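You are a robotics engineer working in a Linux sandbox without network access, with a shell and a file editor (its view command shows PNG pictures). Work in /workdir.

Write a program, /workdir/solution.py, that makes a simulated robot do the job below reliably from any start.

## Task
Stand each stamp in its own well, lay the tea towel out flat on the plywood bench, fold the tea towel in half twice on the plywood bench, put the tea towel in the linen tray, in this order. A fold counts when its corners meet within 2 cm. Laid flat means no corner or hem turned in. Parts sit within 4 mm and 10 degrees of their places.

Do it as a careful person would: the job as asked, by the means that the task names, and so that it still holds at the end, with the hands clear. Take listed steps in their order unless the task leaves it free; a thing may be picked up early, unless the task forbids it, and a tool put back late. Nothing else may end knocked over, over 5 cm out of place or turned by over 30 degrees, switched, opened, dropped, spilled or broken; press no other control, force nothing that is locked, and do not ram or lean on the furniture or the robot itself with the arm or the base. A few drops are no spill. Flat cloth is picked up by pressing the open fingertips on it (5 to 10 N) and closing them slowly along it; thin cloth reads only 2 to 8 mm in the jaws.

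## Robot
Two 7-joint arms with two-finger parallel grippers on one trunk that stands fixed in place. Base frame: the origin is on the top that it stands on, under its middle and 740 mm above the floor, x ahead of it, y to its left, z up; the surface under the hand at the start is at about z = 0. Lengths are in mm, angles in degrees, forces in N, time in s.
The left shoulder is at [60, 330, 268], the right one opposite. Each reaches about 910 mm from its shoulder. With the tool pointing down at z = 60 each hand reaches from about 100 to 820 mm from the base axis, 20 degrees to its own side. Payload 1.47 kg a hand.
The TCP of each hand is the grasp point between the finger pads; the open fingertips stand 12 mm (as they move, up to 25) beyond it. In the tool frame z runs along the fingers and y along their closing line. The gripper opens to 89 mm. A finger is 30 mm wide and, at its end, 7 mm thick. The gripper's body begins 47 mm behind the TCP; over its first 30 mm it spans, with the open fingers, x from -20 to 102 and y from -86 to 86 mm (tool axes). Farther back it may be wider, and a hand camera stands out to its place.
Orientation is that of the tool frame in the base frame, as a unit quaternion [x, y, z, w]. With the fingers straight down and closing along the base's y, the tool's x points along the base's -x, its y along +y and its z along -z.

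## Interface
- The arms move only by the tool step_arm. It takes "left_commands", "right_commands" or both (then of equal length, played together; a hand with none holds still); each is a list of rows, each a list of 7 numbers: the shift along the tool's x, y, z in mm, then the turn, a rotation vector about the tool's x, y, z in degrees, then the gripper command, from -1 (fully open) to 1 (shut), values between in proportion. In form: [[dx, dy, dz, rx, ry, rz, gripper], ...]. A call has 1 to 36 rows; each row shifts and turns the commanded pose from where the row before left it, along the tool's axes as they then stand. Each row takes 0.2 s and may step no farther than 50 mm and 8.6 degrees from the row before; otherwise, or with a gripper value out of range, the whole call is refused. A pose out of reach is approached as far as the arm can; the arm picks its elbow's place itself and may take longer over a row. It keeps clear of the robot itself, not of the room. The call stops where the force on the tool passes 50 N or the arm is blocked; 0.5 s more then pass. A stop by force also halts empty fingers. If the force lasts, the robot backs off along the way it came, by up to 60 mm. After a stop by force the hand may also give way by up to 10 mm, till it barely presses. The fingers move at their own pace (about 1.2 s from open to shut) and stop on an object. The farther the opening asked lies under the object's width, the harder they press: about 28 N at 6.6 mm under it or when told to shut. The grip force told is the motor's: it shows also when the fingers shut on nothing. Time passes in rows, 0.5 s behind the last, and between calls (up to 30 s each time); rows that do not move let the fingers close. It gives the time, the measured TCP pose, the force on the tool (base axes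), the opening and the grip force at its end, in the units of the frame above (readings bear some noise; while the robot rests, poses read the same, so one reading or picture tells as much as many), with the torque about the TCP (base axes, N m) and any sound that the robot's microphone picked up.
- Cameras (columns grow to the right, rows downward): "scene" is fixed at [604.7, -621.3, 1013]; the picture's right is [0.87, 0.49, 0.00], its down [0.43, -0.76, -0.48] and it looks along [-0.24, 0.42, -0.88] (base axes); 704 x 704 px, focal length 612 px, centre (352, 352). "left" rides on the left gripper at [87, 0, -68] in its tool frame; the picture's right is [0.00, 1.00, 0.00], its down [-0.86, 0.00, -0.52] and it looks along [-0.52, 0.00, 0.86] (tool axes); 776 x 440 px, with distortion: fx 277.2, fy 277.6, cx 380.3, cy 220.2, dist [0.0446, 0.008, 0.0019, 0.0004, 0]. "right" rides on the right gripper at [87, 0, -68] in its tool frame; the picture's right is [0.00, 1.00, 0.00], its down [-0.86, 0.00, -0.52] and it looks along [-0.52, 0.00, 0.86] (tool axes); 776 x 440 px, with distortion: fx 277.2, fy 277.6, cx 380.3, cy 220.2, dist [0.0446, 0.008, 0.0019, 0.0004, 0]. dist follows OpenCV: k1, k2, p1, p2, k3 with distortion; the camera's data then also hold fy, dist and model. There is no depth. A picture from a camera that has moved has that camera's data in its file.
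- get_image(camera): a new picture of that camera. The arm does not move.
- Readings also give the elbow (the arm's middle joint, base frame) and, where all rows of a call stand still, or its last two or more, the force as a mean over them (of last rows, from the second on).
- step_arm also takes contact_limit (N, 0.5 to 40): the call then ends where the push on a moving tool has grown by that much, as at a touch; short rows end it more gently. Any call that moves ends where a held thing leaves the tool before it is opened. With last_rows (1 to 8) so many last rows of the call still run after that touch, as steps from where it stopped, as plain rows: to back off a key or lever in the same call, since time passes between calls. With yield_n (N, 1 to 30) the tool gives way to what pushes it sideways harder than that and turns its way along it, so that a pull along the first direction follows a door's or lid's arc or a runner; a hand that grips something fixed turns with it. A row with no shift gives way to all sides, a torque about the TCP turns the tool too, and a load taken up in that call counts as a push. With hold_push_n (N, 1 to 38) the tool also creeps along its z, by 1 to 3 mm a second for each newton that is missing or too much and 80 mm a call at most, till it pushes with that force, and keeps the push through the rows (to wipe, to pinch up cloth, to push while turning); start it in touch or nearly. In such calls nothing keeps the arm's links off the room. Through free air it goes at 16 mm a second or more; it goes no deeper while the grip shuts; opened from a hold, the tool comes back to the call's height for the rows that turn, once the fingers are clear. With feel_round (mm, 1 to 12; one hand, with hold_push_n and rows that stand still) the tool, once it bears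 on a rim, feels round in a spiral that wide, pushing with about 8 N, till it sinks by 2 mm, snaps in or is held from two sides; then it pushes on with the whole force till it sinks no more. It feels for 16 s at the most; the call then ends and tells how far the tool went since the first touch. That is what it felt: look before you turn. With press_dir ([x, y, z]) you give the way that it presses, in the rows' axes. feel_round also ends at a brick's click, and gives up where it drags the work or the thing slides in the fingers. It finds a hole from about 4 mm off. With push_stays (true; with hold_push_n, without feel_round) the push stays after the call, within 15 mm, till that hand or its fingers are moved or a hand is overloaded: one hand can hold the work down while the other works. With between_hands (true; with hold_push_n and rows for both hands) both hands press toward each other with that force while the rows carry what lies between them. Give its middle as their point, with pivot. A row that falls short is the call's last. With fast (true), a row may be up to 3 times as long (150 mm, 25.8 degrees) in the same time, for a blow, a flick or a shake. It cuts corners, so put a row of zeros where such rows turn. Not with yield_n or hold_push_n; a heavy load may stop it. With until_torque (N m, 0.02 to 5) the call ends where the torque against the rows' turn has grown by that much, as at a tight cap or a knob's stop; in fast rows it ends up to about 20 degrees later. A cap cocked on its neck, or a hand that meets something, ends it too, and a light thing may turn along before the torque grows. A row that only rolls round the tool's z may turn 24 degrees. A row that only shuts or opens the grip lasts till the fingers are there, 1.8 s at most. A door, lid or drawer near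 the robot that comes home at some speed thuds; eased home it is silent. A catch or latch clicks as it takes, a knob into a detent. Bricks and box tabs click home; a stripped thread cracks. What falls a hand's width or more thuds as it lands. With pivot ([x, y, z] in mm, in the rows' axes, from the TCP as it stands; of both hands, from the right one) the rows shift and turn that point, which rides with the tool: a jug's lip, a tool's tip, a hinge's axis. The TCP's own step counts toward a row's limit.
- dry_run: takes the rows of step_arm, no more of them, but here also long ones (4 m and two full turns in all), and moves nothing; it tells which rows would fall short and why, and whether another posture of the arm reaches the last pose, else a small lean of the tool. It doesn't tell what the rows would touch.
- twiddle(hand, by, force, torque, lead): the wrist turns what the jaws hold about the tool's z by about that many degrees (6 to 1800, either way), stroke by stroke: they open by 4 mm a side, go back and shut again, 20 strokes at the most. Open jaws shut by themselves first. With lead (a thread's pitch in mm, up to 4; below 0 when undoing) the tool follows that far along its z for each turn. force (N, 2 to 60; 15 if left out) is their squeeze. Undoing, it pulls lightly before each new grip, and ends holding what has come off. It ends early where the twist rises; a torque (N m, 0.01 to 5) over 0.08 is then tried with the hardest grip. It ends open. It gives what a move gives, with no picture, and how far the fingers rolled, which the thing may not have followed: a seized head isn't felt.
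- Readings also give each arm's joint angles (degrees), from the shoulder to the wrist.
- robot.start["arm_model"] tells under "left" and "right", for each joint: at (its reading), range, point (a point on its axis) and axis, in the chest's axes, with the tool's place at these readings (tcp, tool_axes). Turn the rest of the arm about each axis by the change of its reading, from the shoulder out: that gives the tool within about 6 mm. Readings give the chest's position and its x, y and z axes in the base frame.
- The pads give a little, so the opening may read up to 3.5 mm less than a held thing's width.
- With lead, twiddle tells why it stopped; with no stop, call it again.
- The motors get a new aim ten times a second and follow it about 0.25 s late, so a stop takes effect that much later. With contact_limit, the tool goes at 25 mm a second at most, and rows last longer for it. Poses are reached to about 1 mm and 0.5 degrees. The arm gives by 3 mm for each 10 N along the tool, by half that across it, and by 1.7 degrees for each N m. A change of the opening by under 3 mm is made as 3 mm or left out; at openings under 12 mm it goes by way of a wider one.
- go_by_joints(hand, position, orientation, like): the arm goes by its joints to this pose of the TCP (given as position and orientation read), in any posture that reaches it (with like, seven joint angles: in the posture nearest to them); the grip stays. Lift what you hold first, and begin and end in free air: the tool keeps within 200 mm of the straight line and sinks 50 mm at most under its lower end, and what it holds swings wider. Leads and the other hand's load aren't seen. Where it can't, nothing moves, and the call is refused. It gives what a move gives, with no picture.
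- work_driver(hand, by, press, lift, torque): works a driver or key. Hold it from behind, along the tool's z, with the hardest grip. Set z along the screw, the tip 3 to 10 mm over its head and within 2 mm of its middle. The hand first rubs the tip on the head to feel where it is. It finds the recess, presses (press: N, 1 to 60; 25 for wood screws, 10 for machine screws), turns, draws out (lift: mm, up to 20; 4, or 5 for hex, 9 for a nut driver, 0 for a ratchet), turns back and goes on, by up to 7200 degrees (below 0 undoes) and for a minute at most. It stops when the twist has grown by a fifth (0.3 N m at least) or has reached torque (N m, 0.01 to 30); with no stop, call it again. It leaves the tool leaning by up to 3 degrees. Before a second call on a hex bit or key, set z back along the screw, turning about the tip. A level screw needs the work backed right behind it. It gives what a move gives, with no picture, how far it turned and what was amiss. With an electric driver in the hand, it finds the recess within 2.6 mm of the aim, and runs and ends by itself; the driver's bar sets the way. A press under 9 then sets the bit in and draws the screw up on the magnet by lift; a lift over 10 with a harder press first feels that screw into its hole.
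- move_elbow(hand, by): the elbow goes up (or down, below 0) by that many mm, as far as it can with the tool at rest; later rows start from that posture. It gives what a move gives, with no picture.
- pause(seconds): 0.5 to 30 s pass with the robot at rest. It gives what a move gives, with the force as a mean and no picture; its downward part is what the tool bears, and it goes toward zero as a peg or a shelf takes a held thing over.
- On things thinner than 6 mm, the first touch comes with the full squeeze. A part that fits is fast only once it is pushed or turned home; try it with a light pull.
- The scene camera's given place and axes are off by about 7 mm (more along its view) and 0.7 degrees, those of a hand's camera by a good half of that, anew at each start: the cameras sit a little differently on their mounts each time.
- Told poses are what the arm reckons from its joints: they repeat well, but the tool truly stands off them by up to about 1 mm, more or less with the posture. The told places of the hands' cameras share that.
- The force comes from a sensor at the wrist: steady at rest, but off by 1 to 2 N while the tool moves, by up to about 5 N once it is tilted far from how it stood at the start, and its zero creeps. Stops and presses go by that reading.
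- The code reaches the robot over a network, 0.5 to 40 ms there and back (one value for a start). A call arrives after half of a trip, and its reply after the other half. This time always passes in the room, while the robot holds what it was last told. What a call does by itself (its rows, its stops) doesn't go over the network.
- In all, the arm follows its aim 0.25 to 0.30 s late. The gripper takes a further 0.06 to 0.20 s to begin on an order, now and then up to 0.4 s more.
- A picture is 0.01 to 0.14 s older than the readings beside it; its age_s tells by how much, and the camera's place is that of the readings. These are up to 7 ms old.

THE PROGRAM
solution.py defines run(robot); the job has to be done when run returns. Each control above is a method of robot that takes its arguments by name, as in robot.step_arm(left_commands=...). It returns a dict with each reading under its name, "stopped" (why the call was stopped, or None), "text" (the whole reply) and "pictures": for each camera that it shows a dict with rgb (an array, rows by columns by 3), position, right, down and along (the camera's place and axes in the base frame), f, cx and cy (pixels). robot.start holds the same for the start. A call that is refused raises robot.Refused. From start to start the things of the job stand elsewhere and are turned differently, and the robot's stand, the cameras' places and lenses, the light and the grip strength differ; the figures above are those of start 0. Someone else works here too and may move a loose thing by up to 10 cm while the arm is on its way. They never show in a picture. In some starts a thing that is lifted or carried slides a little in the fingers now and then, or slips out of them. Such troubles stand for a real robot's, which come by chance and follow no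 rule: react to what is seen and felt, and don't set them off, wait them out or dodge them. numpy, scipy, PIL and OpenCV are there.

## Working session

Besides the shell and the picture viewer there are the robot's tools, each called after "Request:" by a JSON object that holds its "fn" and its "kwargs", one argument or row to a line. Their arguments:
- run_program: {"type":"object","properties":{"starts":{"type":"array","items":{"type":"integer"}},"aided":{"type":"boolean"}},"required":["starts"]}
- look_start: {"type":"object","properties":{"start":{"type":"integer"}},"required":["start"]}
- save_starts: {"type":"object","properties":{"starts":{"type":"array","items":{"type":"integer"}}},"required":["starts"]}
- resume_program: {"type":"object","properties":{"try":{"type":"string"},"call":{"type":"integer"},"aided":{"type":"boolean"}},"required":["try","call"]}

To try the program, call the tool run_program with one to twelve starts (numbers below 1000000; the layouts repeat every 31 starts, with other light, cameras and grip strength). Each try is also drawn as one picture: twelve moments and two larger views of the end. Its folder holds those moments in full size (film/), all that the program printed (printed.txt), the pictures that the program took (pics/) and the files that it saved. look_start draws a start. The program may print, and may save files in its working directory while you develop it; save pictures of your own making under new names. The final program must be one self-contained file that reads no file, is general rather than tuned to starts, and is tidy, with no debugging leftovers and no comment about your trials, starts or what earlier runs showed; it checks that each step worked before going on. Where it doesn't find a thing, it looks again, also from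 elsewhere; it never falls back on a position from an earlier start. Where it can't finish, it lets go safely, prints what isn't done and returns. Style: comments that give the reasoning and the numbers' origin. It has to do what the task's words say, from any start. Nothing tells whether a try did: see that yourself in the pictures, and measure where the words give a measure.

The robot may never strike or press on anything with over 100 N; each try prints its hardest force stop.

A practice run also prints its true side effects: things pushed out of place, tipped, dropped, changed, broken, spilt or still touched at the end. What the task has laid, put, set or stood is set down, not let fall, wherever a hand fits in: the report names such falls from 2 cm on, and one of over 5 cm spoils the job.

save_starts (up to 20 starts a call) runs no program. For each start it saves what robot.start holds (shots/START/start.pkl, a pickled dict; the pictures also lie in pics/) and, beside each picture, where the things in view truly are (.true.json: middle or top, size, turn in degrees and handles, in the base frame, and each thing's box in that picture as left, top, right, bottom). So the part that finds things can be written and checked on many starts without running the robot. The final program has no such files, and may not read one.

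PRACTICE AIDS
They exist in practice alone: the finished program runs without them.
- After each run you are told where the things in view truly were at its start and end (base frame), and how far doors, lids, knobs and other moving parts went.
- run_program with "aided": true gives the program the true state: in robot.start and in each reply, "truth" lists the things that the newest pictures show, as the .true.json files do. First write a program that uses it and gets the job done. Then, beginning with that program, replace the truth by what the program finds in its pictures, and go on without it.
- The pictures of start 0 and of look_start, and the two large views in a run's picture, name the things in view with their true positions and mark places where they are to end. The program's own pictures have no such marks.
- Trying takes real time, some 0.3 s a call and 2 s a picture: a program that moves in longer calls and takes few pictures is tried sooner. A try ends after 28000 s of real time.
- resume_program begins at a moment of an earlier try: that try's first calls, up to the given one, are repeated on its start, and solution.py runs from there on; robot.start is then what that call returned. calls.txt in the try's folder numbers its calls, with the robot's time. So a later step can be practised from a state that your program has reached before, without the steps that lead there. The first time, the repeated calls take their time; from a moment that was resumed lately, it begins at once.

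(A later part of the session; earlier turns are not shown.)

Request:
{"fn": "run_program", "kwargs": {
  "starts": [62,63,94,66,67,80,111,84,119,98,35,93],
  "aided": true
}}

```text
start 62: the program ran to its end; ended at 541 s after 249 calls; force stops 0; side effects: printed towel is still touched; picture: runs/043_start62/film.png
truly, at the start (base frame, mm): round stamp middle [555.0, 492.0, 13.0], turned -3.0 degrees; square stamp middle [431.0, 268.0, 35.0], turned 16.0 degrees; triangle stamp middle [526.0, 335.0, 35.0], turned 90.0 degrees; hexagon stamp middle [458.0, 161.0, 26.0], turned 83.0 degrees; oblong stamp middle [484.0, 322.0, 35.0], turned 167.0 degrees; oval stamp middle [491.0, 250.0, 35.0], turned -142.0 degrees; diamond stamp middle [548.0, 260.0, 35.0], turned 2.0 degrees; pentagon stamp middle [474.0, 450.0, 26.0], turned -82.0 degrees; tea towel middle [419.0, -66.0, 10.0], its own corners [[573.0, -75.0, 1.0], [534.0, 15.0, 29.0], [273.0, -15.0, 1.0], [298.0, -122.0, 1.0]], 41% lying open; plywood bench top [186.0, -40.0, 0.0], turned 90.0 degrees; linen tray top [386.0, -426.0, 4.0], turned 111.0 degrees; stamp board middle [406.0, 305.0, 5.0], turned 90.0 degrees; stamp holder middle [336.0, 305.0, 18.0], turned 90.0 degrees
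truly, at the end (base frame, mm): round stamp middle [555.0, 492.0, 13.0], turned -3.0 degrees; square stamp middle [431.0, 268.0, 35.0], turned 16.0 degrees; triangle stamp middle [526.0, 335.0, 35.0], turned 90.0 degrees; hexagon stamp middle [458.0, 161.0, 26.0], turned 83.0 degrees; oblong stamp middle [484.0, 322.0, 35.0], turned 167.0 degrees; oval stamp middle [491.0, 250.0, 35.0], turned -142.0 degrees; diamond stamp middle [548.0, 260.0, 35.0], turned 2.0 degrees; pentagon stamp middle [474.0, 450.0, 26.0], turned -82.0 degrees; tea towel middle [440.0, -50.0, 5.0], its own corners [[368.0, 54.0, 14.0], [347.0, 51.0, 2.0], [361.0, 46.0, 2.0], [364.0, 44.0, 1.0]], 28% lying open; plywood bench top [186.0, -40.0, 0.0], turned 90.0 degrees; linen tray top [386.0, -426.0, 4.0], turned 111.0 degrees; stamp holder middle [336.0, 305.0, 18.0], turned 90.0 degrees; stamp board middle [406.0, 305.0, 5.0], turned 90.0 degrees; linen tray middle [386.0, -426.0, 13.0], turned 111.0 degrees
flat? inf 9 False 0.41 [-33,-72,-333,-308] 58.9
EXP tucked [105,5] [8,31] true [60,4]
flat? inf 25 False 0.75 [-291,-37,-56,-239] 104.7
EXP hang slant 20.5
flat? 67.0 35 True 1.0 [24,-413,-416,17] 179.9
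flat? 6.4 35 False 1.0 [-21,-459,-462,-28] 213.6
EXP hang slant 19.6
flat? 74.9 35 True 0.99 [-422,18,30,-409] 287.3
flat? 5.1 35 False 1.0 [-479,-39,-25,-466] 316.4
EXP slant 20.1 true 17.8 [440,441,307,308] [[-4,-1],[-3,1],[-1,0],[1,1]] 316.4
EXP slant -0.7 true -2.6 [437,432,309,308] [[-2,-2],[-1,2],[0,-2],[1,2]] 343.2
EXP hang slant 5.4
EXP apex 10 [[-19,152],[-13,-162]] true [[-2,-2],[-5,1]]
   over [-11,-20] 5
EXP lay [0,6] better [-3,6] 402.9
EXP F1 left [1,3,1] right [2,6,1]
EXP F1seen [323,218] fold [9,-2] true-est [[3,-16],[-1,-2]] [-3,1,1] [-7,1,1]
EXP apex 6 [[-259,101],[-245,-113]] true [[1,-13],[4,-14]]
   over [[1,-2],[-1,0]] slid 6.1
EXP lay [0,1] better [-1,0] 505.9
EXP F2 D [-4,-1,-1] A [13,7,0] B [-8,9,12] MAX 23
TIMEOUT

start 63: the program ran to its end; ended at 540 s after 249 calls; force stops 0; side effects: none; picture: runs/043_start63/film.png
truly, at the start (base frame, mm): round stamp middle [518.0, 496.0, 26.0], turned 115.0 degrees; square stamp middle [490.0, 279.0, 35.0], turned 107.0 degrees; triangle stamp middle [576.0, 385.0, 35.0], turned 90.0 degrees; hexagon stamp middle [581.0, 265.0, 35.0], turned 90.0 degrees; oblong stamp middle [505.0, 363.0, 35.0], turned 14.0 degrees; oval stamp middle [557.0, 205.0, 26.0], turned -67.0 degrees; diamond stamp middle [581.0, 325.0, 35.0], turned 90.0 degrees; pentagon stamp middle [483.0, 435.0, 35.0], turned -127.0 degrees; tea towel middle [384.0, 16.0, 12.0], its own corners [[527.0, 66.0, 1.0], [458.0, 139.0, 35.0], [224.0, 19.0, 1.0], [292.0, -79.0, 1.0]], 40% lying open; plywood bench top [236.0, 10.0, 0.0], turned 90.0 degrees; linen tray top [459.0, -359.0, 4.0], turned 115.0 degrees; stamp holder middle [386.0, 355.0, 18.0], turned 90.0 degrees; stamp board middle [456.0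, 355.0, 5.0], turned 90.0 degrees
truly, at the end (base frame, mm): round stamp middle [518.0, 496.0, 26.0], turned 115.0 degrees; square stamp middle [490.0, 279.0, 35.0], turned 107.0 degrees; triangle stamp middle [576.0, 385.0, 35.0], turned 90.0 degrees; hexagon stamp middle [581.0, 265.0, 35.0], turned 90.0 degrees; oblong stamp middle [505.0, 363.0, 35.0], turned 14.0 degrees; oval stamp middle [557.0, 205.0, 26.0], turned -67.0 degrees; diamond stamp middle [581.0, 325.0, 35.0], turned 90.0 degrees; pentagon stamp middle [483.0, 435.0, 35.0], turned -127.0 degrees; tea towel middle [451.0, -344.0, 11.0], its own corners [[509.0, -235.0, 6.0], [507.0, -242.0, 5.0], [513.0, -243.0, 11.0], [510.0, -242.0, 11.0]], 25% lying open; plywood bench top [236.0, 10.0, 0.0], turned 90.0 degrees; linen tray top [459.0, -359.0, 4.0], turned 115.0 degrees; stamp holder middle [386.0, 355.0, 18.0], turned 90.0 degrees; stamp board middle [456.0, 355.0, 5.0], turned 90.0 degrees; linen tray middle [459.0, -359.0, 13.0], turned 115.0 degrees
flat? inf 10 False 0.4 [-128,-198,-432,-364] 56.1
EXP tucked [105,6] [8,32] true [63,4]
flat? inf 16 False 0.7 [-282,-57,-65,-196] 110.1
EXP hang slant 29.1
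flat? 61.9 35 True 1.0 [24,-418,-422,13] 184.6
flat? 5.4 35 False 1.0 [-20,-458,-462,-24] 212.5
EXP slant 26.9 true 27.8 [440,439,305,305] [[-3,-2],[-4,2],[-1,0],[-2,1]] 212.5
EXP slant -4.5 true -3.8 [429,434,309,308] [[-2,1],[-4,2],[-2,1],[-1,1]] 239.9
EXP hang slant 7.7
EXP apex 10 [[-26,157],[-14,-152]] true [[0,1],[-3,0]]
   over [-13,-25] 5
EXP lay [0,6] better [0,6] 301.6
EXP F1 left [4,3,2] right [-1,3,2]
EXP F1seen [328,218] fold [1,2] true-est [[1,2],[1,-1]] [-3,3,2] [-4,-2,2]
EXP apex 6 [[-254,129],[-255,-88]] true [[2,3],[4,-1]]
   over [[-7,16],[-8,17]] slid 15.0
EXP lay [0,1] better [9,0] 403.9
EXP apex 6 [[-268,129],[-241,-87]] true [[2,4],[5,0]]
   over [[2,14],[2,15]] slid 11.9
EXP lay [9,0] better [9,0] 414.3
EXP F2 D [-4,-5,-2] A [-7,-4,2] B [-7,-3,4] MAX 8
EXP F2seen [223,160] [6, 1, 8, 5, 9, 5] true-est [[-1,13],[-6,9],[-6,6],[-6,6]] 6
TIMEOUT

start 94: the program ran to its end; ended at 540 s after 250 calls; force stops 0; side effects: printed towel is still touched; picture: runs/043_start94/film.png
truly, at the start (base frame, mm): round stamp middle [518.0, 496.0, 26.0], turned 115.0 degrees; square stamp middle [490.0, 279.0, 35.0], turned 107.0 degrees; triangle stamp middle [576.0, 385.0, 35.0], turned 90.0 degrees; hexagon stamp middle [581.0, 265.0, 35.0], turned 90.0 degrees; oblong stamp middle [505.0, 363.0, 35.0], turned 14.0 degrees; oval stamp middle [557.0, 205.0, 26.0], turned -67.0 degrees; diamond stamp middle [581.0, 325.0, 35.0], turned 90.0 degrees; pentagon stamp middle [483.0, 435.0, 35.0], turned -127.0 degrees; tea towel middle [384.0, 16.0, 12.0], its own corners [[527.0, 66.0, 1.0], [458.0, 139.0, 35.0], [224.0, 19.0, 1.0], [292.0, -79.0, 1.0]], 40% lying open; plywood bench top [236.0, 10.0, 0.0], turned 90.0 degrees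; linen tray top [459.0, -359.0, 4.0], turned 115.0 degrees; stamp holder middle [386.0, 355.0, 18.0], turned 90.0 degrees; stamp board middle [456.0, 355.0, 5.0], turned 90.0 degrees
truly, at the end (base frame, mm): round stamp middle [518.0, 496.0, 26.0], turned 115.0 degrees; square stamp middle [490.0, 279.0, 35.0], turned 107.0 degrees; triangle stamp middle [576.0, 385.0, 35.0], turned 90.0 degrees; hexagon stamp middle [581.0, 265.0, 35.0], turned 90.0 degrees; oblong stamp middle [505.0, 363.0, 35.0], turned 14.0 degrees; oval stamp middle [557.0, 205.0, 26.0], turned -67.0 degrees; diamond stamp middle [581.0, 325.0, 35.0], turned 90.0 degrees; pentagon stamp middle [483.0, 435.0, 35.0], turned -127.0 degrees; tea towel middle [390.0, -296.0, 170.0], its own corners [[387.0, -234.0, 275.0], [387.0, -238.0, 267.0], [384.0, -235.0, 272.0], [387.0, -237.0, 273.0]], 7% lying open; plywood bench top [236.0, 10.0, 0.0], turned 90.0 degrees; linen tray top [459.0, -359.0, 4.0], turned 115.0 degrees; linen tray middle [459.0, -359.0, 13.0], turned 115.0 degrees
flat? inf 10 False 0.4 [-128,-198,-432,-364] 55.9
EXP tucked [103,6] [8,32] true [63,4]
flat? inf 15 False 0.71 [-286,-54,-78,-210] 110.7
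EXP hang slant 28.7
flat? 65.8 35 True 1.0 [26,-411,-424,15] 185.7
flat? 6.3 35 False 1.0 [-14,-454,-465,-27] 220.4
EXP slant 24.3 true 24.1 [440,438,306,306] [[-1,-1],[0,1],[1,-1],[1,1]] 220.4
EXP slant -3.4 true -2.0 [433,436,312,307] [[0,1],[0,0],[0,-2],[-1,1]] 249.2
EXP hang slant 10.1
EXP apex 10 [[-19,147],[-22,-165]] true [[0,-1],[1,2]]
   over [-20,-28] 5
EXP lay [0,6] better [4,6] 309.7
EXP apex 10 [[-19,147],[-21,-164]] true [[0,-1],[0,1]]
   over [-14,-21] 5
EXP lay [4,6] better [3,6] 317.6
EXP F1 left [4,6,1] right [3,6,1]
EXP F1seen [329,218] fold [0,0] true-est [[5,2],[1,0]] [-6,4,1] [-7,2,1]
EXP apex 6 [[-264,130],[-264,-88]] true [[4,4],[9,0]]
   over [[24,13],[25,14]] slid 12.0
EXP lay [0,1] better [-12,0] 423.4
EXP apex 6 [[-277,130],[-253,-86]] true [[4,6],[11,1]]
   over [[11,12],[12,13]] slid 9.0
EXP lay [-12,0] better [-21,0] 432.7
EXP apex 6 [[-287,130],[-238,-83]] true [[4,5],[11,1]]
   over [[2,12],[2,12]] slid 8.0
EXP lay [-21,0] better [-22,0] 441.4
EXP F2 D [-7,-5,-1] A [2,-3,1] B [2,-11,4] MAX 11
EXP F2seen [220,166] [7, 8, 3, 10, 11, 7] true-est [[2,2],[-4,-3],[-8,5],[0,3]] 6
TIMEOUT

start 66: the program ran to its end; ended at 540 s after 253 calls; force stops 0; side effects: none; picture: runs/043_start66/film.png
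truly, at the start (base frame, mm): round stamp middle [511.0, 290.0, 35.0], turned -172.0 degrees; square stamp middle [475.0, 225.0, 35.0], turned -134.0 degrees; triangle stamp middle [611.0, 285.0, 35.0], turned 0.0 degrees; hexagon stamp middle [581.0, 165.0, 35.0], turned 90.0 degrees; oblong stamp middle [576.0, 424.0, 9.0], turned 109.0 degrees; oval stamp middle [491.0, 145.0, 35.0], turned 1.0 degrees; diamond stamp middle [581.0, 225.0, 35.0], turned 90.0 degrees; pentagon stamp middle [504.0, 429.0, 11.0], turned -5.0 degrees; tea towel middle [433.0, -143.0, 12.0], its own corners [[590.0, -165.0, 1.0], [557.0, -67.0, 30.0], [296.0, -74.0, 1.0], [307.0, -183.0, 1.0]], 41% lying open; plywood bench top [236.0, -90.0, 0.0], turned 90.0 degrees; linen tray top [439.0, -366.0, 4.0], turned 86.0 degrees; stamp holder middle [386.0, 255.0, 18.0], turned 90.0 degrees; stamp board middle [456.0, 255.0, 5.0], turned 90.0 degrees; linen tray middle [439.0, -366.0, 13.0], turned 86.0 degrees
truly, at the end (base frame, mm): round stamp middle [511.0, 290.0, 35.0], turned -172.0 degrees; square stamp middle [475.0, 225.0, 35.0], turned -134.0 degrees; triangle stamp middle [611.0, 285.0, 35.0], turned 0.0 degrees; hexagon stamp middle [581.0, 165.0, 35.0], turned 90.0 degrees; oblong stamp middle [576.0, 424.0, 9.0], turned 109.0 degrees; oval stamp middle [491.0, 145.0, 35.0], turned 1.0 degrees; diamond stamp middle [581.0, 225.0, 35.0], turned 90.0 degrees; pentagon stamp middle [504.0, 429.0, 11.0], turned -5.0 degrees; tea towel middle [526.0, -64.0, 2.0], its own corners [[674.0, 45.0, -19.0], [674.0, 45.0, -4.0], [370.0, 42.0, 1.0], [372.0, 30.0, 1.0]], 50% lying open; plywood bench top [236.0, -90.0, 0.0], turned 90.0 degrees; linen tray top [440.0, -391.0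, 4.0], turned 86.0 degrees; stamp board middle [456.0, 255.0, 5.0], turned 90.0 degrees; stamp holder middle [386.0, 255.0, 18.0], turned 90.0 degrees; linen tray middle [440.0, -391.0, 13.0], turned 86.0 degrees
flat? inf 6 False 0.41 [-67,-100,-361,-350] 75.7
EXP tug [36,28] [21,128] 1 [0 4 2 0 0 0 1] 2 1
flat? inf 14 False 0.6 [-66,-89,-344,-357] 99.7
EXP tucked [32,-10] [0,16] true [38,-13]
flat? inf 28 False 0.78 [-322,-32,-52,-246] 145.0
EXP hang slant 27.5
flat? inf 30 True 0.93 [21,-366,-346,14] 218.9
flat? inf 30 False 0.93 [-20,-408,-386,-26] 247.7
EXP hang slant 18.1
flat? 58.1 35 True 1.0 [-424,13,24,-414] 322.9
flat? 6.1 35 False 1.0 [-474,-36,-24,-462] 355.1
EXP slant 21.0 true 18.2 [437,439,305,307] [[-1,1],[-1,3],[1,1],[4,5]] 355.1
EXP slant 4.2 true -1.7 [433,434,308,309] [[0,-1],[-1,3],[-1,1],[6,5]] 380.8
EXP hang slant 2.8
EXP apex 10 [[-21,153],[-17,-159]] true [[2,1],[-3,4]]
   over [-4,-9] 5
EXP lay [0,6] better [-10,6] 440.3
EXP apex 10 [[-21,153],[-17,-159]] true [[2,1],[-3,4]]
   over [-5,-12] 5
EXP lay [-10,6] better [-18,6] 449.1
EXP apex 10 [[-22,153],[-17,-159]] true [[2,1],[-2,4]]
   over [-11,-17] 5
EXP lay [-18,6] better [-22,6] 457.7
EXP apex 10 [[-21,153],[-17,-159]] true [[2,1],[-3,4]]
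   over [-15,-21] 5
EXP lay [-22,6] better [-23,6] 467.5
EXP F1 left [3,3,1] right [0,8,4]
EXP F1seen [327,220] fold [-8,-3] true-est [[4,0],[0,2]] [-4,12,0] [-9,-2,4]
TIMEOUT

start 67: the program ran to its end; ended at 544 s after 248 calls; force stops 0; side effects: printed towel is still touched; picture: runs/043_start67/film.png
truly, at the start (base frame, mm): round stamp middle [561.0, 356.0, 35.0], turned 11.0 degrees; square stamp middle [461.0, 275.0, 35.0], turned 90.0 degrees; triangle stamp middle [439.0, 337.0, 35.0], turned -145.0 degrees; hexagon stamp middle [531.0, 215.0, 35.0], turned 90.0 degrees; oblong stamp middle [443.0, 382.0, 35.0], turned -92.0 degrees; oval stamp middle [483.0, 209.0, 35.0], turned -147.0 degrees; diamond stamp middle [531.0, 275.0, 35.0], turned 90.0 degrees; pentagon stamp middle [413.0, 486.0, 11.0], turned 14.0 degrees; tea towel middle [413.0, -81.0, 12.0], its own corners [[562.0, -60.0, 1.0], [517.0, 16.0, 30.0], [260.0, -38.0, 1.0], [300.0, -143.0, 1.0]], 42% lying open; plywood bench top [186.0, -40.0, 0.0], turned 90.0 degrees; linen tray top [386.0, -414.0, 4.0], turned 78.0 degrees; stamp holder middle [336.0, 305.0, 18.0], turned 90.0 degrees; stamp board middle [406.0, 305.0, 5.0], turned 90.0 degrees
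truly, at the end (base frame, mm): round stamp middle [561.0, 356.0, 35.0], turned 11.0 degrees; square stamp middle [461.0, 275.0, 35.0], turned 90.0 degrees; triangle stamp middle [439.0, 337.0, 35.0], turned -145.0 degrees; hexagon stamp middle [531.0, 215.0, 35.0], turned 90.0 degrees; oblong stamp middle [443.0, 382.0, 35.0], turned -92.0 degrees; oval stamp middle [483.0, 209.0, 35.0], turned -147.0 degrees; diamond stamp middle [531.0, 275.0, 35.0], turned 90.0 degrees; pentagon stamp middle [413.0, 486.0, 11.0], turned 14.0 degrees; tea towel middle [300.0, -304.0, 173.0], its own corners [[341.0, -250.0, 273.0], [338.0, -253.0, 268.0], [333.0, -244.0, 268.0], [336.0, -242.0, 271.0]], 7% lying open; plywood bench top [186.0, -40.0, 0.0], turned 90.0 degrees; linen tray top [386.0, -414.0, 4.0], turned 78.0 degrees; linen tray middle [386.0, -414.0, 13.0], turned 78.0 degrees
flat? inf 6 False 0.42 [-44,-89,-346,-306] 56.2
EXP tug [29,32] [-13,129] 1 [0 3 1 0 0 0 1] 2 0
flat? inf 15 False 0.61 [-43,-99,-369,-315] 83.2
EXP tucked [18,-10] [0,16] true [33,-9]
flat? inf 20 False 0.72 [-331,-57,-53,-235] 141.1
EXP hang slant 26.1
flat? 68.4 35 True 1.0 [27,-414,-418,18] 216.5
flat? 7.0 35 False 1.0 [-18,-458,-463,-25] 250.5
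EXP slant 24.6 true 22.0 [440,438,304,307] [[-2,-1],[-1,3],[-1,0],[1,3]] 250.5
EXP slant -1.2 true -3.3 [431,435,309,308] [[-1,1],[-2,2],[-1,2],[1,3]] 277.1
EXP hang slant 10.6
EXP apex 10 [[-24,157],[-12,-154]] true [[0,2],[-1,4]]
   over [-15,-32] 5
EXP lay [0,6] better [4,6] 337.4
EXP apex 10 [[-24,158],[-11,-153]] true [[-1,1],[-1,3]]
   over [-11,-27] 5
EXP lay [4,6] better [4,6] 345.3
EXP F1 left [4,2,6] right [-2,4,1]
EXP F1seen [328,218] fold [0,3] true-est [[1,2],[-1,0]] [-3,3,7] [-4,-2,1]
EXP apex 6 [[-259,122],[-251,-95]] true [[3,4],[6,0]]
   over [[6,14],[5,15]] slid 15.0
EXP lay [0,1] better [-2,0] 448.8
EXP F2 D [-4,-4,-5] A [3,-10,2] B [-1,-13,5] MAX 14
EXP F2seen [226,159] [7, 6, 10, 12, 13, 11] true-est [[8,4],[2,1],[-5,5],[-1,9]] 6
TIMEOUT

start 80: the program ran to its end; ended at 544 s after 251 calls; force stops 0; side effects: printed towel is still touched; picture: runs/043_start80/film.png
truly, at the start (base frame, mm): round stamp middle [497.0, 478.0, 35.0], turned -24.0 degrees; square stamp middle [417.0, 257.0, 35.0], turned -81.0 degrees; triangle stamp middle [476.0, 385.0, 35.0], turned 90.0 degrees; hexagon stamp middle [497.0, 199.0, 26.0], turned 132.0 degrees; oblong stamp middle [406.0, 374.0, 35.0], turned 170.0 degrees; oval stamp middle [397.0, 210.0, 26.0], turned 91.0 degrees; diamond stamp middle [476.0, 287.0, 35.0], turned -119.0 degrees; pentagon stamp middle [409.0, 447.0, 35.0], turned 90.0 degrees; tea towel middle [305.0, -7.0, 13.0], its own corners [[455.0, -4.0, 1.0], [418.0, 79.0, 29.0], [155.0, 42.0, 1.0], [188.0, -67.0, 1.0]], 40% lying open; plywood bench top [136.0, 10.0, 0.0], turned 90.0 degrees; linen tray top [315.0, -377.0, 4.0], turned 101.0 degrees; stamp holder middle [286.0, 355.0, 18.0],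 turned 90.0 degrees; stamp board middle [356.0, 355.0, 5.0], turned 90.0 degrees
truly, at the end (base frame, mm): round stamp middle [497.0, 478.0, 35.0], turned -24.0 degrees; square stamp middle [417.0, 257.0, 35.0], turned -81.0 degrees; triangle stamp middle [476.0, 385.0, 35.0], turned 90.0 degrees; hexagon stamp middle [497.0, 199.0, 26.0], turned 132.0 degrees; oblong stamp middle [406.0, 374.0, 35.0], turned 170.0 degrees; oval stamp middle [397.0, 210.0, 26.0], turned 91.0 degrees; diamond stamp middle [476.0, 287.0, 35.0], turned -119.0 degrees; pentagon stamp middle [409.0, 447.0, 35.0], turned 90.0 degrees; tea towel middle [377.0, -43.0, 7.0], its own corners [[348.0, 47.0, 51.0], [349.0, 52.0, 46.0], [294.0, 61.0, 1.0], [300.0, 55.0, 1.0]], 26% lying open; plywood bench top [136.0, 10.0, 0.0], turned 90.0 degrees; linen tray top [315.0, -377.0, 4.0], turned 101.0 degrees; linen tray middle [315.0, -377.0, 13.0], turned 101.0 degrees; stamp board middle [356.0, 355.0, 5.0], turned 90.0 degrees; stamp holder middle [286.0, 355.0, 18.0], turned 90.0 degrees
flat? inf 8 False 0.4 [-98,-136,-398,-366] 63.5
EXP tucked [109,6] [8,32] true [60,5]
flat? inf 25 False 0.72 [-288,-40,-62,-212] 106.8
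EXP hang slant 24.1
flat? 63.9 35 True 1.0 [25,-410,-422,14] 183.9
flat? 6.9 35 False 1.0 [-12,-452,-460,-30] 217.1
EXP hang slant 20.7
flat? 74.2 35 True 0.98 [-414,24,31,-406] 291.2
flat? 5.4 35 False 1.0 [-468,-30,-22,-462] 323.1
EXP slant 21.6 true 19.4 [438,440,309,309] [[0,0],[1,2],[2,-1],[6,1]] 323.1
EXP slant -1.8 true -4.8 [434,427,308,309] [[0,0],[2,2],[2,-1],[6,1]] 351.0
EXP hang slant 8.9
EXP apex 10 [[-19,149],[-12,-162]] true [[1,-1],[-3,1]]
   over [-9,-21] 5
EXP lay [0,6] better [-3,6] 410.6
EXP apex 10 [[-21,149],[-8,-163]] true [[0,-1],[-5,2]]
   over [-4,-19] 5
EXP lay [-3,6] better [-9,6] 418.5
EXP apex 10 [[-24,149],[-5,-163]] true [[0,0],[-5,2]]
   over [-11,-24] 5
EXP lay [-9,6] better [-10,6] 426.5
EXP F1 left [4,4,1] right [0,5,2]
EXP F1seen [330,219] fold [-4,-2] true-est [[5,-1],[1,-2]] [-5,4,1] [-5,-1,2]
EXP apex 6 [[-258,95],[-245,-119]] true [[1,1],[5,-3]]
   over [[25,1],[22,3]] slid 1.0
EXP lay [0,1] better [-12,1] 527.1
EXP apex 6 [[-259,96],[-248,-119]] true [[1,1],[6,-4]]
   over [[13,0],[10,1]] slid 1.0
EXP lay [-12,1] better [-24,0] 535.4
EXP apex 6 [[-260,96],[-250,-119]] true [[1,0],[6,-5]]
TIMEOUT

start 111: the program ran to its end; ended at 542 s after 249 calls; force stops 0; side effects: printed towel is still touched; picture: runs/043_start111/film.png
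truly, at the start (base frame, mm): round stamp middle [497.0, 478.0, 35.0], turned -24.0 degrees; square stamp middle [417.0, 257.0, 35.0], turned -81.0 degrees; triangle stamp middle [476.0, 385.0, 35.0], turned 90.0 degrees; hexagon stamp middle [497.0, 199.0, 26.0], turned 132.0 degrees; oblong stamp middle [406.0, 374.0, 35.0], turned 170.0 degrees; oval stamp middle [397.0, 210.0, 26.0], turned 91.0 degrees; diamond stamp middle [476.0, 287.0, 35.0], turned -119.0 degrees; pentagon stamp middle [409.0, 447.0, 35.0], turned 90.0 degrees; tea towel middle [305.0, -7.0, 13.0], its own corners [[455.0, -4.0, 1.0], [418.0, 79.0, 29.0], [155.0, 42.0, 1.0], [188.0, -67.0, 1.0]], 40% lying open; linen tray top [315.0, -377.0, 4.0], turned 101.0 degrees; stamp holder middle [286.0, 355.0, 18.0], turned 90.0 degrees; stamp board middle [356.0, 355.0, 5.0], turned 90.0 degrees
truly, at the end (base frame, mm): round stamp middle [497.0, 478.0, 35.0], turned -24.0 degrees; square stamp middle [417.0, 257.0, 35.0], turned -81.0 degrees; triangle stamp middle [476.0, 385.0, 35.0], turned 90.0 degrees; hexagon stamp middle [497.0, 199.0, 26.0], turned 132.0 degrees; oblong stamp middle [406.0, 374.0, 35.0], turned 170.0 degrees; oval stamp middle [397.0, 210.0, 26.0], turned 91.0 degrees; diamond stamp middle [476.0, 287.0, 35.0], turned -119.0 degrees; pentagon stamp middle [409.0, 447.0, 35.0], turned 90.0 degrees; tea towel middle [411.0, -23.0, 5.0], its own corners [[531.0, 18.0, 13.0], [532.0, 19.0, 4.0], [530.0, 30.0, 2.0], [526.0, 24.0, 1.0]], 27% lying open; plywood bench top [136.0, 10.0, 0.0], turned 90.0 degrees; linen tray top [315.0, -377.0, 4.0], turned 101.0 degrees; stamp board middle [356.0, 355.0, 5.0], turned 90.0 degrees; stamp holder middle [286.0, 355.0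, 18.0], turned 90.0 degrees; linen tray middle [315.0, -377.0, 13.0], turned 101.0 degrees
flat? inf 8 False 0.4 [-102,-138,-402,-368] 57.6
EXP tucked [109,5] [8,31] true [59,5]
flat? inf 25 False 0.71 [-288,-60,-62,-216] 102.3
EXP hang slant 35.6
flat? 62.4 35 True 0.99 [21,-416,-416,12] 177.8
flat? 6.2 35 False 1.0 [-22,-458,-454,-30] 204.8
EXP hang slant 24.4
flat? 74.5 35 True 0.98 [-411,28,30,-404] 278.7
flat? 6.2 35 False 1.0 [-468,-31,-22,-461] 310.0
EXP slant 21.8 true 20.4 [437,439,309,309] [[-2,-2],[-2,0],[0,-1],[2,-1]] 310.0
EXP slant -2.5 true -4.3 [423,433,311,308] [[-2,-2],[-3,-2],[1,-2],[2,1]] 337.5
EXP hang slant 9.2
EXP apex 10 [[-22,145],[-18,-167]] true [[-1,-2],[-4,-1]]
   over [-10,-23] 5
EXP lay [0,6] better [-2,6] 397.1
EXP F1 left [2,5,1] right [0,6,2]
EXP F1seen [328,219] fold [-4,-2] true-est [[4,-2],[-1,-2]] [-6,2,1] [-7,-1,2]
EXP apex 6 [[-258,97],[-247,-119]] true [[2,-2],[7,-4]]
   over [[-8,1],[-11,2]] slid -0.7
EXP lay [0,1] better [3,1] 501.2
EXP F2 D [-6,-2,-1] A [-9,5,2] B [-9,4,11] MAX 14
TIMEOUT

start 84: the program ran to its end; ended at 543 s after 249 calls; force stops 0; side effects: none; picture: runs/043_start84/film.png
truly, at the start (base frame, mm): round stamp middle [581.0, 445.0, 35.0], turned 90.0 degrees; square stamp middle [516.0, 307.0, 35.0], turned -120.0 degrees; triangle stamp middle [576.0, 385.0, 35.0], turned 90.0 degrees; hexagon stamp middle [581.0, 265.0, 35.0], turned 90.0 degrees; oblong stamp middle [484.0, 420.0, 35.0], turned 46.0 degrees; oval stamp middle [545.0, 204.0, 11.0], turned -47.0 degrees; diamond stamp middle [589.0, 200.0, 26.0], turned -133.0 degrees; pentagon stamp middle [508.0, 543.0, 11.0], turned 2.0 degrees; tea towel middle [377.0, -24.0, 10.0], its own corners [[529.0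, -21.0, 1.0], [486.0, 59.0, 30.0], [228.0, 20.0, 1.0], [261.0, -89.0, 1.0]], 42% lying open; plywood bench top [236.0, 10.0, 0.0], turned 90.0 degrees; linen tray top [410.0, -373.0, 4.0], turned 80.0 degrees; stamp holder middle [386.0, 355.0, 18.0], turned 90.0 degrees; stamp board middle [456.0, 355.0, 5.0], turned 90.0 degrees
truly, at the end (base frame, mm): round stamp middle [581.0, 445.0, 35.0], turned 90.0 degrees; square stamp middle [516.0, 307.0, 35.0], turned -120.0 degrees; triangle stamp middle [576.0, 385.0, 35.0], turned 90.0 degrees; hexagon stamp middle [581.0, 265.0, 35.0], turned 90.0 degrees; oblong stamp middle [484.0, 420.0, 35.0], turned 46.0 degrees; oval stamp middle [545.0, 204.0, 11.0], turned -47.0 degrees; diamond stamp middle [589.0, 200.0, 26.0], turned -133.0 degrees; pentagon stamp middle [508.0, 543.0, 11.0], turned 2.0 degrees; tea towel middle [471.0, -50.0, 5.0], its own corners [[426.0, 64.0, 8.0], [386.0, 52.0, 1.0], [401.0, 53.0, 2.0], [403.0, 55.0, 1.0]], 27% lying open; plywood bench top [236.0, 10.0, 0.0], turned 90.0 degrees; linen tray top [410.0, -373.0, 4.0], turned 80.0 degrees; stamp holder middle [386.0, 355.0, 18.0], turned 90.0 degrees; stamp board middle [456.0, 355.0, 5.0], turned 90.0 degrees; linen tray middle [410.0, -373.0, 13.0], turned 80.0 degrees
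flat? inf 9 False 0.42 [-125,-168,-426,-393] 58.3
EXP tucked [105,4] [8,30] true [61,3]
flat? inf 25 False 0.71 [-270,-58,-60,-224] 104.6
EXP hang slant 24.5
flat? 65.5 35 True 1.0 [24,-410,-421,14] 181.8
flat? 4.6 35 False 1.0 [-18,-456,-468,-32] 214.7
EXP hang slant 14.0
flat? 62.7 35 True 1.0 [-424,16,24,-412] 288.8
flat? 4.8 35 False 1.0 [-476,-36,-24,-464] 322.3
EXP slant 17.7 true 15.9 [441,440,306,310] [[-1,-1],[0,0],[0,-2],[2,1]] 322.3
EXP slant -5.4 true -5.8 [436,432,306,310] [[1,-2],[-2,-1],[0,-1],[0,1]] 347.9
EXP hang slant 4.1
EXP apex 10 [[-22,160],[-5,-150]] true [[0,-2],[-4,-1]]
   over [-7,-16] 5
EXP lay [0,6] better [-6,6] 409.0
EXP apex 10 [[-24,160],[-2,-150]] true [[0,-3],[-4,-1]]
   over [-11,-20] 5
EXP lay [-6,6] better [-9,6] 417.9
EXP F1 left [-2,-1,2] right [-7,1,3]
EXP F1seen [328,218] fold [-2,1] true-est [[0,0],[-2,-1]] [0,-2,2] [-1,-7,2]
EXP apex 6 [[-255,95],[-247,-119]] true [[1,-1],[3,0]]
   over [[0,-11],[-2,-12]] slid 1.0
EXP lay [0,1] better [-2,1] 519.7
EXP F2 D [-2,2,-1] A [15,0,-1] B [-25,10,6] MAX 42
TIMEOUT

start 119: the program ran to its end; ended at 544 s after 245 calls; force stops 0; side effects: none; picture: runs/043_start119/film.png
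truly, at the start (base frame, mm): round stamp middle [558.0, 509.0, 13.0], turned 35.0 degrees; square stamp middle [424.0, 255.0, 35.0], turned -14.0 degrees; triangle stamp middle [552.0, 355.0, 35.0], turned 91.0 degrees; hexagon stamp middle [531.0, 215.0, 35.0], turned 90.0 degrees; oblong stamp middle [431.0, 322.0, 35.0], turned 4.0 degrees; oval stamp middle [451.0, 208.0, 35.0], turned 92.0 degrees; diamond stamp middle [544.0, 151.0, 26.0], turned -143.0 degrees; pentagon stamp middle [452.0, 379.0, 35.0], turned -146.0 degrees; tea towel middle [377.0, -91.0, 10.0], its own corners [[528.0, -85.0, 1.0], [484.0, -12.0, 29.0], [226.0, -45.0, 1.0], [260.0, -155.0, 1.0]], 42% lying open; plywood bench top [186.0, -40.0, 0.0], turned 90.0 degrees; linen tray top [357.0, -434.0, 4.0], turned 97.0 degrees; stamp board middle [406.0, 305.0, 5.0], turned 90.0 degrees; stamp holder middle [336.0, 305.0, 18.0], turned 90.0 degrees
truly, at the end (base frame, mm): round stamp middle [558.0, 509.0, 13.0], turned 35.0 degrees; square stamp middle [424.0, 255.0, 35.0], turned -14.0 degrees; triangle stamp middle [552.0, 355.0, 35.0], turned 91.0 degrees; hexagon stamp middle [531.0, 215.0, 35.0], turned 90.0 degrees; oblong stamp middle [431.0, 322.0, 35.0], turned 4.0 degrees; oval stamp middle [451.0, 208.0, 35.0], turned 92.0 degrees; diamond stamp middle [544.0, 151.0, 26.0], turned -143.0 degrees; pentagon stamp middle [452.0, 379.0, 35.0], turned -146.0 degrees; tea towel middle [425.0, -55.0, 5.0], its own corners [[354.0, 48.0, 13.0], [340.0, 46.0, 2.0], [353.0, 50.0, 3.0], [354.0, 46.0, 1.0]], 27% lying open; plywood bench top [186.0, -40.0, 0.0], turned 90.0 degrees; linen tray top [357.0, -434.0, 4.0], turned 97.0 degrees; stamp holder middle [336.0, 305.0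, 18.0], turned 90.0 degrees; stamp board middle [406.0, 305.0, 5.0], turned 90.0 degrees; linen tray middle [357.0, -434.0, 13.0], turned 97.0 degrees
flat? inf 9 False 0.42 [-76,-120,-378,-344] 58.7
EXP tucked [106,4] [8,30] true [65,3]
flat? inf 24 False 0.74 [-277,-47,-72,-239] 105.9
EXP hang slant 26.9
flat? 66.3 35 True 1.0 [25,-412,-416,16] 182.0
flat? 7.1 35 False 1.0 [-19,-458,-464,-30] 211.3
EXP hang slant 21.8
flat? 74.8 35 True 1.0 [-424,15,29,-408] 286.6
flat? 5.8 35 False 1.0 [-481,-42,-25,-464] 315.5
EXP slant 20.2 true 17.7 [439,439,310,308] [[-1,-2],[-1,0],[0,-2],[3,1]] 315.5
EXP slant -2.9 true -6.5 [434,429,307,310] [[-1,-2],[-2,0],[1,-1],[3,3]] 342.2
EXP hang slant 9.8
EXP apex 10 [[-21,147],[-13,-166]] true [[-1,-1],[-5,2]]
   over [-10,-23] 5
EXP lay [0,6] better [-2,6] 402.6
EXP F1 left [4,1,1] right [-3,4,2]
EXP F1seen [328,219] fold [-4,-2] true-est [[2,-1],[-3,-2]] [-2,4,1] [-4,-3,2]
EXP apex 6 [[-255,99],[-246,-116]] true [[2,1],[3,-3]]
   over [[3,-1],[0,2]] slid 0.0
EXP lay [0,1] better [-5,1] 507.4
EXP apex 6 [[-254,99],[-248,-116]] true [[1,1],[2,-3]]
   over [[-3,-1],[-6,2]] slid 0.0
EXP lay [-5,1] better [-6,1] 515.7
EXP F2 D [-1,-4,-2] A [13,-4,-1] B [-1,-2,10] MAX 17
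TIMEOUT

start 98: the program ran to its end; ended at 543 s after 245 calls; force stops 0; side effects: printed towel is still touched; picture: runs/043_start98/film.png
truly, at the start (base frame, mm): round stamp middle [561.0, 356.0, 35.0], turned 11.0 degrees; square stamp middle [461.0, 275.0, 35.0], turned 90.0 degrees; triangle stamp middle [439.0, 337.0, 35.0], turned -145.0 degrees; hexagon stamp middle [531.0, 215.0, 35.0], turned 90.0 degrees; oblong stamp middle [443.0, 382.0, 35.0], turned -92.0 degrees; oval stamp middle [483.0, 209.0, 35.0], turned -147.0 degrees; diamond stamp middle [531.0, 275.0, 35.0], turned 90.0 degrees; pentagon stamp middle [413.0, 486.0, 11.0], turned 14.0 degrees; tea towel middle [413.0, -81.0, 12.0], its own corners [[562.0, -60.0, 1.0], [517.0, 16.0, 30.0], [260.0, -38.0, 1.0], [300.0, -143.0, 1.0]], 42% lying open; plywood bench top [186.0, -40.0, 0.0], turned 90.0 degrees; linen tray top [386.0, -414.0, 4.0], turned 78.0 degrees; stamp board middle [406.0, 305.0, 5.0], turned 90.0 degrees; stamp holder middle [336.0, 305.0, 18.0], turned 90.0 degrees
truly, at the end (base frame, mm): square stamp middle [461.0, 275.0, 35.0], turned 90.0 degrees; triangle stamp middle [439.0, 337.0, 35.0], turned -145.0 degrees; hexagon stamp middle [531.0, 215.0, 35.0], turned 90.0 degrees; oblong stamp middle [443.0, 382.0, 35.0], turned -92.0 degrees; oval stamp middle [483.0, 209.0, 35.0], turned -147.0 degrees; diamond stamp middle [531.0, 275.0, 35.0], turned 90.0 degrees; tea towel middle [520.0, -40.0, 5.0], its own corners [[624.0, 40.0, 2.0], [626.0, 31.0, -1.0], [617.0, 35.0, 5.0], [616.0, 32.0, 4.0]], 26% lying open; plywood bench top [186.0, -40.0, 0.0], turned 90.0 degrees; linen tray top [386.0, -414.0, 4.0], turned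 78.0 degrees; stamp board middle [406.0, 305.0, 5.0], turned 90.0 degrees; brown carton back bottom flap middle [375.0, 25.0, -257.0], turned to 0.0 degrees (shut 90.0, open 0.0); brown carton left bottom flap middle [371.0, -155.0, -260.0], turned to 0.0 degrees (shut 90.0, open 0.0); brown carton front bottom flap middle [375.0, -125.0, -266.0], turned to 0.0 degrees (shut 90.0, open 0.0); brown carton right bottom flap middle [371.0, 55.0, -264.0], turned to -0.0 degrees (shut 90.0, open 0.0); linen tray middle [386.0, -414.0, 13.0], turned 78.0 degrees; stamp holder middle [336.0, 305.0, 18.0], turned 90.0 degrees
truly, parts that move: brown carton back bottom flap turns from 90 (shut) to 0 (open) degrees: 0 at the start, 0 to 0 on the way, 0 at the end; brown carton left bottom flap turns from 90 (shut) to 0 (open) degrees: 0 at the start, 0 to 0 on the way, 0 at the end; brown carton front bottom flap turns from 90 (shut) to 0 (open) degrees: 0 at the start, 0 to 0 on the way, 0 at the end; brown carton right bottom flap turns from 90 (shut) to 0 (open) degrees: -0 at the start, -0 to -0 on the way, -0 at the end
flat? inf 6 True 0.42 [-42,-88,-344,-304] 58.7
EXP tug [28,33] [-14,129] 1 [0 3 1 0 0 0 0] 2 0
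flat? inf 17 False 0.61 [-40,-90,-362,-306] 86.5
EXP tucked [38,-3] [0,23] true [47,-1]
flat? inf 16 False 0.73 [-284,-51,-54,-225] 139.0
EXP hang slant 22.8
flat? 27.1 35 True 0.99 [17,-419,-412,16] 216.2
flat? 5.5 35 False 0.99 [-24,-460,-454,-17] 243.3
EXP slant 29.1 true 25.8 [438,438,312,302] [[-2,-1],[1,0],[2,0],[1,3]] 243.3
EXP slant -1.0 true -4.0 [432,438,313,309] [[-2,-2],[0,0],[3,1],[2,3]] 272.2
EXP met 627.0 stopped in row 8 (left hand): the force on the tool changed by as much as was asked; the commanded pose now lies on the row's line, as far along as the tool got [[ 627.5  101.8]
 [ 627.  -201.8]] -19.64331710018925
EXP hang slant 8.4
EXP apex 10 [[-19,149],[-15,-162]] true [[1,0],[1,1]]
   over [-22,-34] 5
EXP lay [0,6] better [7,6] 338.4
EXP apex 10 [[-19,149],[-15,-163]] true [[1,0],[1,2]]
   over [-16,-29] 5
EXP lay [7,6] better [10,6] 346.3
EXP apex 10 [[-19,149],[-14,-162]] true [[1,0],[0,1]]
   over [-12,-25] 5
EXP lay [10,6] better [9,6] 354.3
EXP F1 left [-3,8,1] right [0,11,2]
EXP F1seen [330,217] fold [5,2] true-est [[9,0],[1,-3]] [-9,-4,1] [-11,-1,2]
EXP apex 6 [[-270,129],[-263,-89]] true [[7,-1],[16,1]]
   over [[0,13],[1,14]] slid 12.3
EXP lay [0,1] better [2,0] 459.2
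EXP F2 D [-8,4,-1] A [-7,-8,2] B [-4,-6,4] MAX 12
EXP F2seen [226,164] [10, 4, 11, 11, 8, 12] true-est [[0,9],[1,-1],[-7,6],[-10,3]] 6
TIMEOUT

start 35: the program ran to its end; ended at 542 s after 252 calls; force stops 0; side effects: none; picture: runs/043_start35/film.png
truly, at the start (base frame, mm): round stamp middle [511.0, 290.0, 35.0], turned -172.0 degrees; square stamp middle [475.0, 225.0, 35.0], turned -134.0 degrees; triangle stamp middle [611.0, 285.0, 35.0], turned 0.0 degrees; hexagon stamp middle [581.0, 165.0, 35.0], turned 90.0 degrees; oblong stamp middle [576.0, 424.0, 9.0], turned 109.0 degrees; oval stamp middle [491.0, 145.0, 35.0], turned 1.0 degrees; diamond stamp middle [581.0, 225.0, 35.0], turned 90.0 degrees; pentagon stamp middle [504.0, 429.0, 11.0], turned -5.0 degrees; tea towel middle [433.0, -143.0, 12.0], its own corners [[590.0, -165.0, 1.0], [557.0, -66.0, 30.0], [296.0, -73.0, 1.0], [307.0, -182.0, 1.0]], 41% lying open; linen tray top [439.0, -366.0, 4.0], turned 86.0 degrees; stamp holder middle [386.0, 255.0, 18.0], turned 90.0 degrees; stamp board middle [456.0, 255.0, 5.0], turned 90.0 degrees; linen tray middle [439.0, -366.0, 13.0], turned 86.0 degrees
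truly, at the end (base frame, mm): round stamp middle [511.0, 290.0, 35.0], turned -172.0 degrees; square stamp middle [475.0, 225.0, 35.0], turned -134.0 degrees; triangle stamp middle [611.0, 285.0, 35.0], turned 0.0 degrees; hexagon stamp middle [581.0, 165.0, 35.0], turned 90.0 degrees; oblong stamp middle [576.0, 424.0, 9.0], turned 109.0 degrees; oval stamp middle [491.0, 145.0, 35.0], turned 1.0 degrees; diamond stamp middle [581.0, 225.0, 35.0], turned 90.0 degrees; pentagon stamp middle [504.0, 429.0, 11.0], turned -5.0 degrees; tea towel middle [521.0, -65.0, 2.0], its own corners [[672.0, 43.0, -14.0], [673.0, 44.0, -4.0], [366.0, 37.0, 3.0], [368.0, 36.0, 1.0]], 51% lying open; plywood bench top [236.0, -90.0, 0.0], turned 90.0 degrees; stamp board middle [456.0, 255.0, 5.0], turned 90.0 degrees; linen tray middle [439.0, -390.0, 13.0], turned 86.0 degrees; stamp holder middle [386.0, 255.0, 18.0], turned 90.0 degrees
flat? inf 6 False 0.41 [-67,-100,-361,-350] 74.9
EXP tug [37,29] [21,128] 1 [0 4 2 0 0 1 2] 2 1
flat? inf 14 False 0.61 [-65,-89,-333,-355] 99.1
EXP tucked [23,-10] [0,16] true [30,-19]
flat? inf 25 False 0.76 [-293,-45,-57,-248] 143.1
EXP hang slant 19.5
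flat? 61.5 35 True 1.0 [21,-414,-420,14] 218.8
flat? 7.4 35 False 1.0 [-19,-455,-461,-28] 253.3
EXP hang slant 16.7
flat? 75.0 35 True 0.97 [-408,19,26,-413] 329.6
flat? 5.6 34 False 1.0 [-462,-26,-26,-465] 361.5
EXP slant 24.4 true 18.4 [437,440,306,307] [[-4,-4],[-1,4],[0,0],[4,3]] 361.5
EXP slant -5.0 true -10.0 [431,427,309,307] [[-3,-2],[-2,1],[-1,0],[3,4]] 388.2
EXP hang slant 6.2
EXP apex 10 [[-18,145],[-17,-169]] true [[-1,1],[-3,2]]
   over [-7,-18] 5
EXP lay [0,6] better [-5,6] 450.1
EXP apex 10 [[-19,145],[-14,-169]] true [[-1,1],[-4,2]]
   over [-8,-19] 5
EXP lay [-5,6] better [-10,6] 459.0
EXP apex 10 [[-21,146],[-12,-169]] true [[-1,0],[-4,2]]
   over [-12,-23] 5
EXP lay [-10,6] better [-11,6] 466.9
EXP F1 left [1,2,2] right [0,5,3]
EXP F1seen [325,222] fold [-3,-3] true-est [[1,1],[-1,-2]] [-2,1,2] [-5,0,2]
TIMEOUT

start 93: the program ran to its end; ended at 544 s after 245 calls; force stops 0; side effects: none; picture: runs/043_start93/film.png
truly, at the start (base frame, mm): round stamp middle [555.0, 492.0, 13.0], turned -3.0 degrees; square stamp middle [431.0, 268.0, 35.0], turned 16.0 degrees; triangle stamp middle [526.0, 335.0, 35.0], turned 90.0 degrees; hexagon stamp middle [458.0, 161.0, 26.0], turned 83.0 degrees; oblong stamp middle [484.0, 322.0, 35.0], turned 167.0 degrees; oval stamp middle [491.0, 250.0, 35.0], turned -142.0 degrees; diamond stamp middle [548.0, 260.0, 35.0], turned 2.0 degrees; pentagon stamp middle [474.0, 450.0, 26.0], turned -82.0 degrees; tea towel middle [419.0, -66.0, 10.0], its own corners [[573.0, -75.0, 1.0], [534.0, 15.0, 29.0], [273.0, -15.0, 1.0], [298.0, -122.0, 1.0]], 41% lying open; plywood bench top [186.0, -40.0, 0.0], turned 90.0 degrees; linen tray top [386.0, -426.0, 4.0], turned 111.0 degrees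; stamp board middle [406.0, 305.0, 5.0], turned 90.0 degrees; stamp holder middle [336.0, 305.0, 18.0], turned 90.0 degrees
truly, at the end (base frame, mm): round stamp middle [555.0, 492.0, 13.0], turned -3.0 degrees; square stamp middle [431.0, 268.0, 35.0], turned 16.0 degrees; triangle stamp middle [526.0, 335.0, 35.0], turned 90.0 degrees; hexagon stamp middle [458.0, 161.0, 26.0], turned 83.0 degrees; oblong stamp middle [484.0, 322.0, 35.0], turned 167.0 degrees; oval stamp middle [491.0, 250.0, 35.0], turned -142.0 degrees; diamond stamp middle [548.0, 260.0, 35.0], turned 2.0 degrees; pentagon stamp middle [474.0, 450.0, 26.0], turned -82.0 degrees; tea towel middle [431.0, -49.0, 5.0], its own corners [[359.0, 62.0, 13.0], [357.0, 62.0, 3.0], [352.0, 48.0, 4.0], [355.0, 45.0, 2.0]], 27% lying open; plywood bench top [186.0, -40.0, 0.0], turned 90.0 degrees; linen tray top [386.0, -426.0, 4.0], turned 111.0 degrees; stamp holder middle [336.0, 305.0, 18.0], turned 90.0 degrees; stamp board middle [406.0, 305.0, 5.0], turned 90.0 degrees; linen tray middle [386.0, -426.0, 13.0], turned 111.0 degrees
flat? inf 9 False 0.41 [-32,-70,-332,-306] 57.9
EXP tucked [98,6] [8,32] true [60,5]
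flat? inf 25 False 0.71 [-312,-54,-56,-234] 104.2
EXP hang slant 39.3
flat? 61.8 35 True 1.0 [21,-414,-420,0] 179.8
flat? 8.9 35 False 1.0 [-22,-458,-464,-42] 208.2
EXP hang slant 37.7
flat? 59.4 35 True 1.0 [-422,16,22,-400] 281.7
flat? 13.6 35 False 1.0 [-472,-36,-24,-444] 312.5
EXP slant 34.7 true 38.6 [437,421,295,309] [[-1,-1],[-1,1],[3,-15],[5,4]] 312.5
EXP slant -5.3 true -8.5 [431,425,304,311] [[-2,0],[-1,0],[4,-3],[7,3]] 341.0
EXP hang slant 5.6
EXP apex 10 [[-24,154],[-16,-159]] true [[-4,-7],[-5,1]]
   over [-8,-17] 5
EXP lay [0,6] better [-5,6] 400.9
EXP apex 10 [[-24,154],[-16,-159]] true [[-4,-7],[-6,1]]
   over [-9,-17] 5
EXP lay [-5,6] better [-10,6] 408.8
EXP apex 10 [[-24,154],[-15,-160]] true [[-4,-7],[-6,2]]
   over [-13,-22] 5
EXP lay [-10,6] better [-11,6] 416.7
EXP F1 left [7,5,4] right [2,3,1]
EXP F1seen [324,217] fold [9,-2] true-est [[9,-17],[1,-2]] [-4,4,3] [-4,1,1]
EXP apex 6 [[-251,108],[-243,-107]] true [[5,-12],[9,-17]]
   over [[0,-1],[-1,-1]] slid 2.8
EXP lay [0,1] better [-2,0] 520.2
EXP F2 D [-3,-3,-2] A [-6,14,-1] B [-8,14,9] MAX 20
TIMEOUT
```

```bash
cd /workdir; cp final_043.py solution.py; python3 -m py_compile solution.py && cmp final_043.py solution.py && wc -l solution.py
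```

```text
2382 solution.py
```

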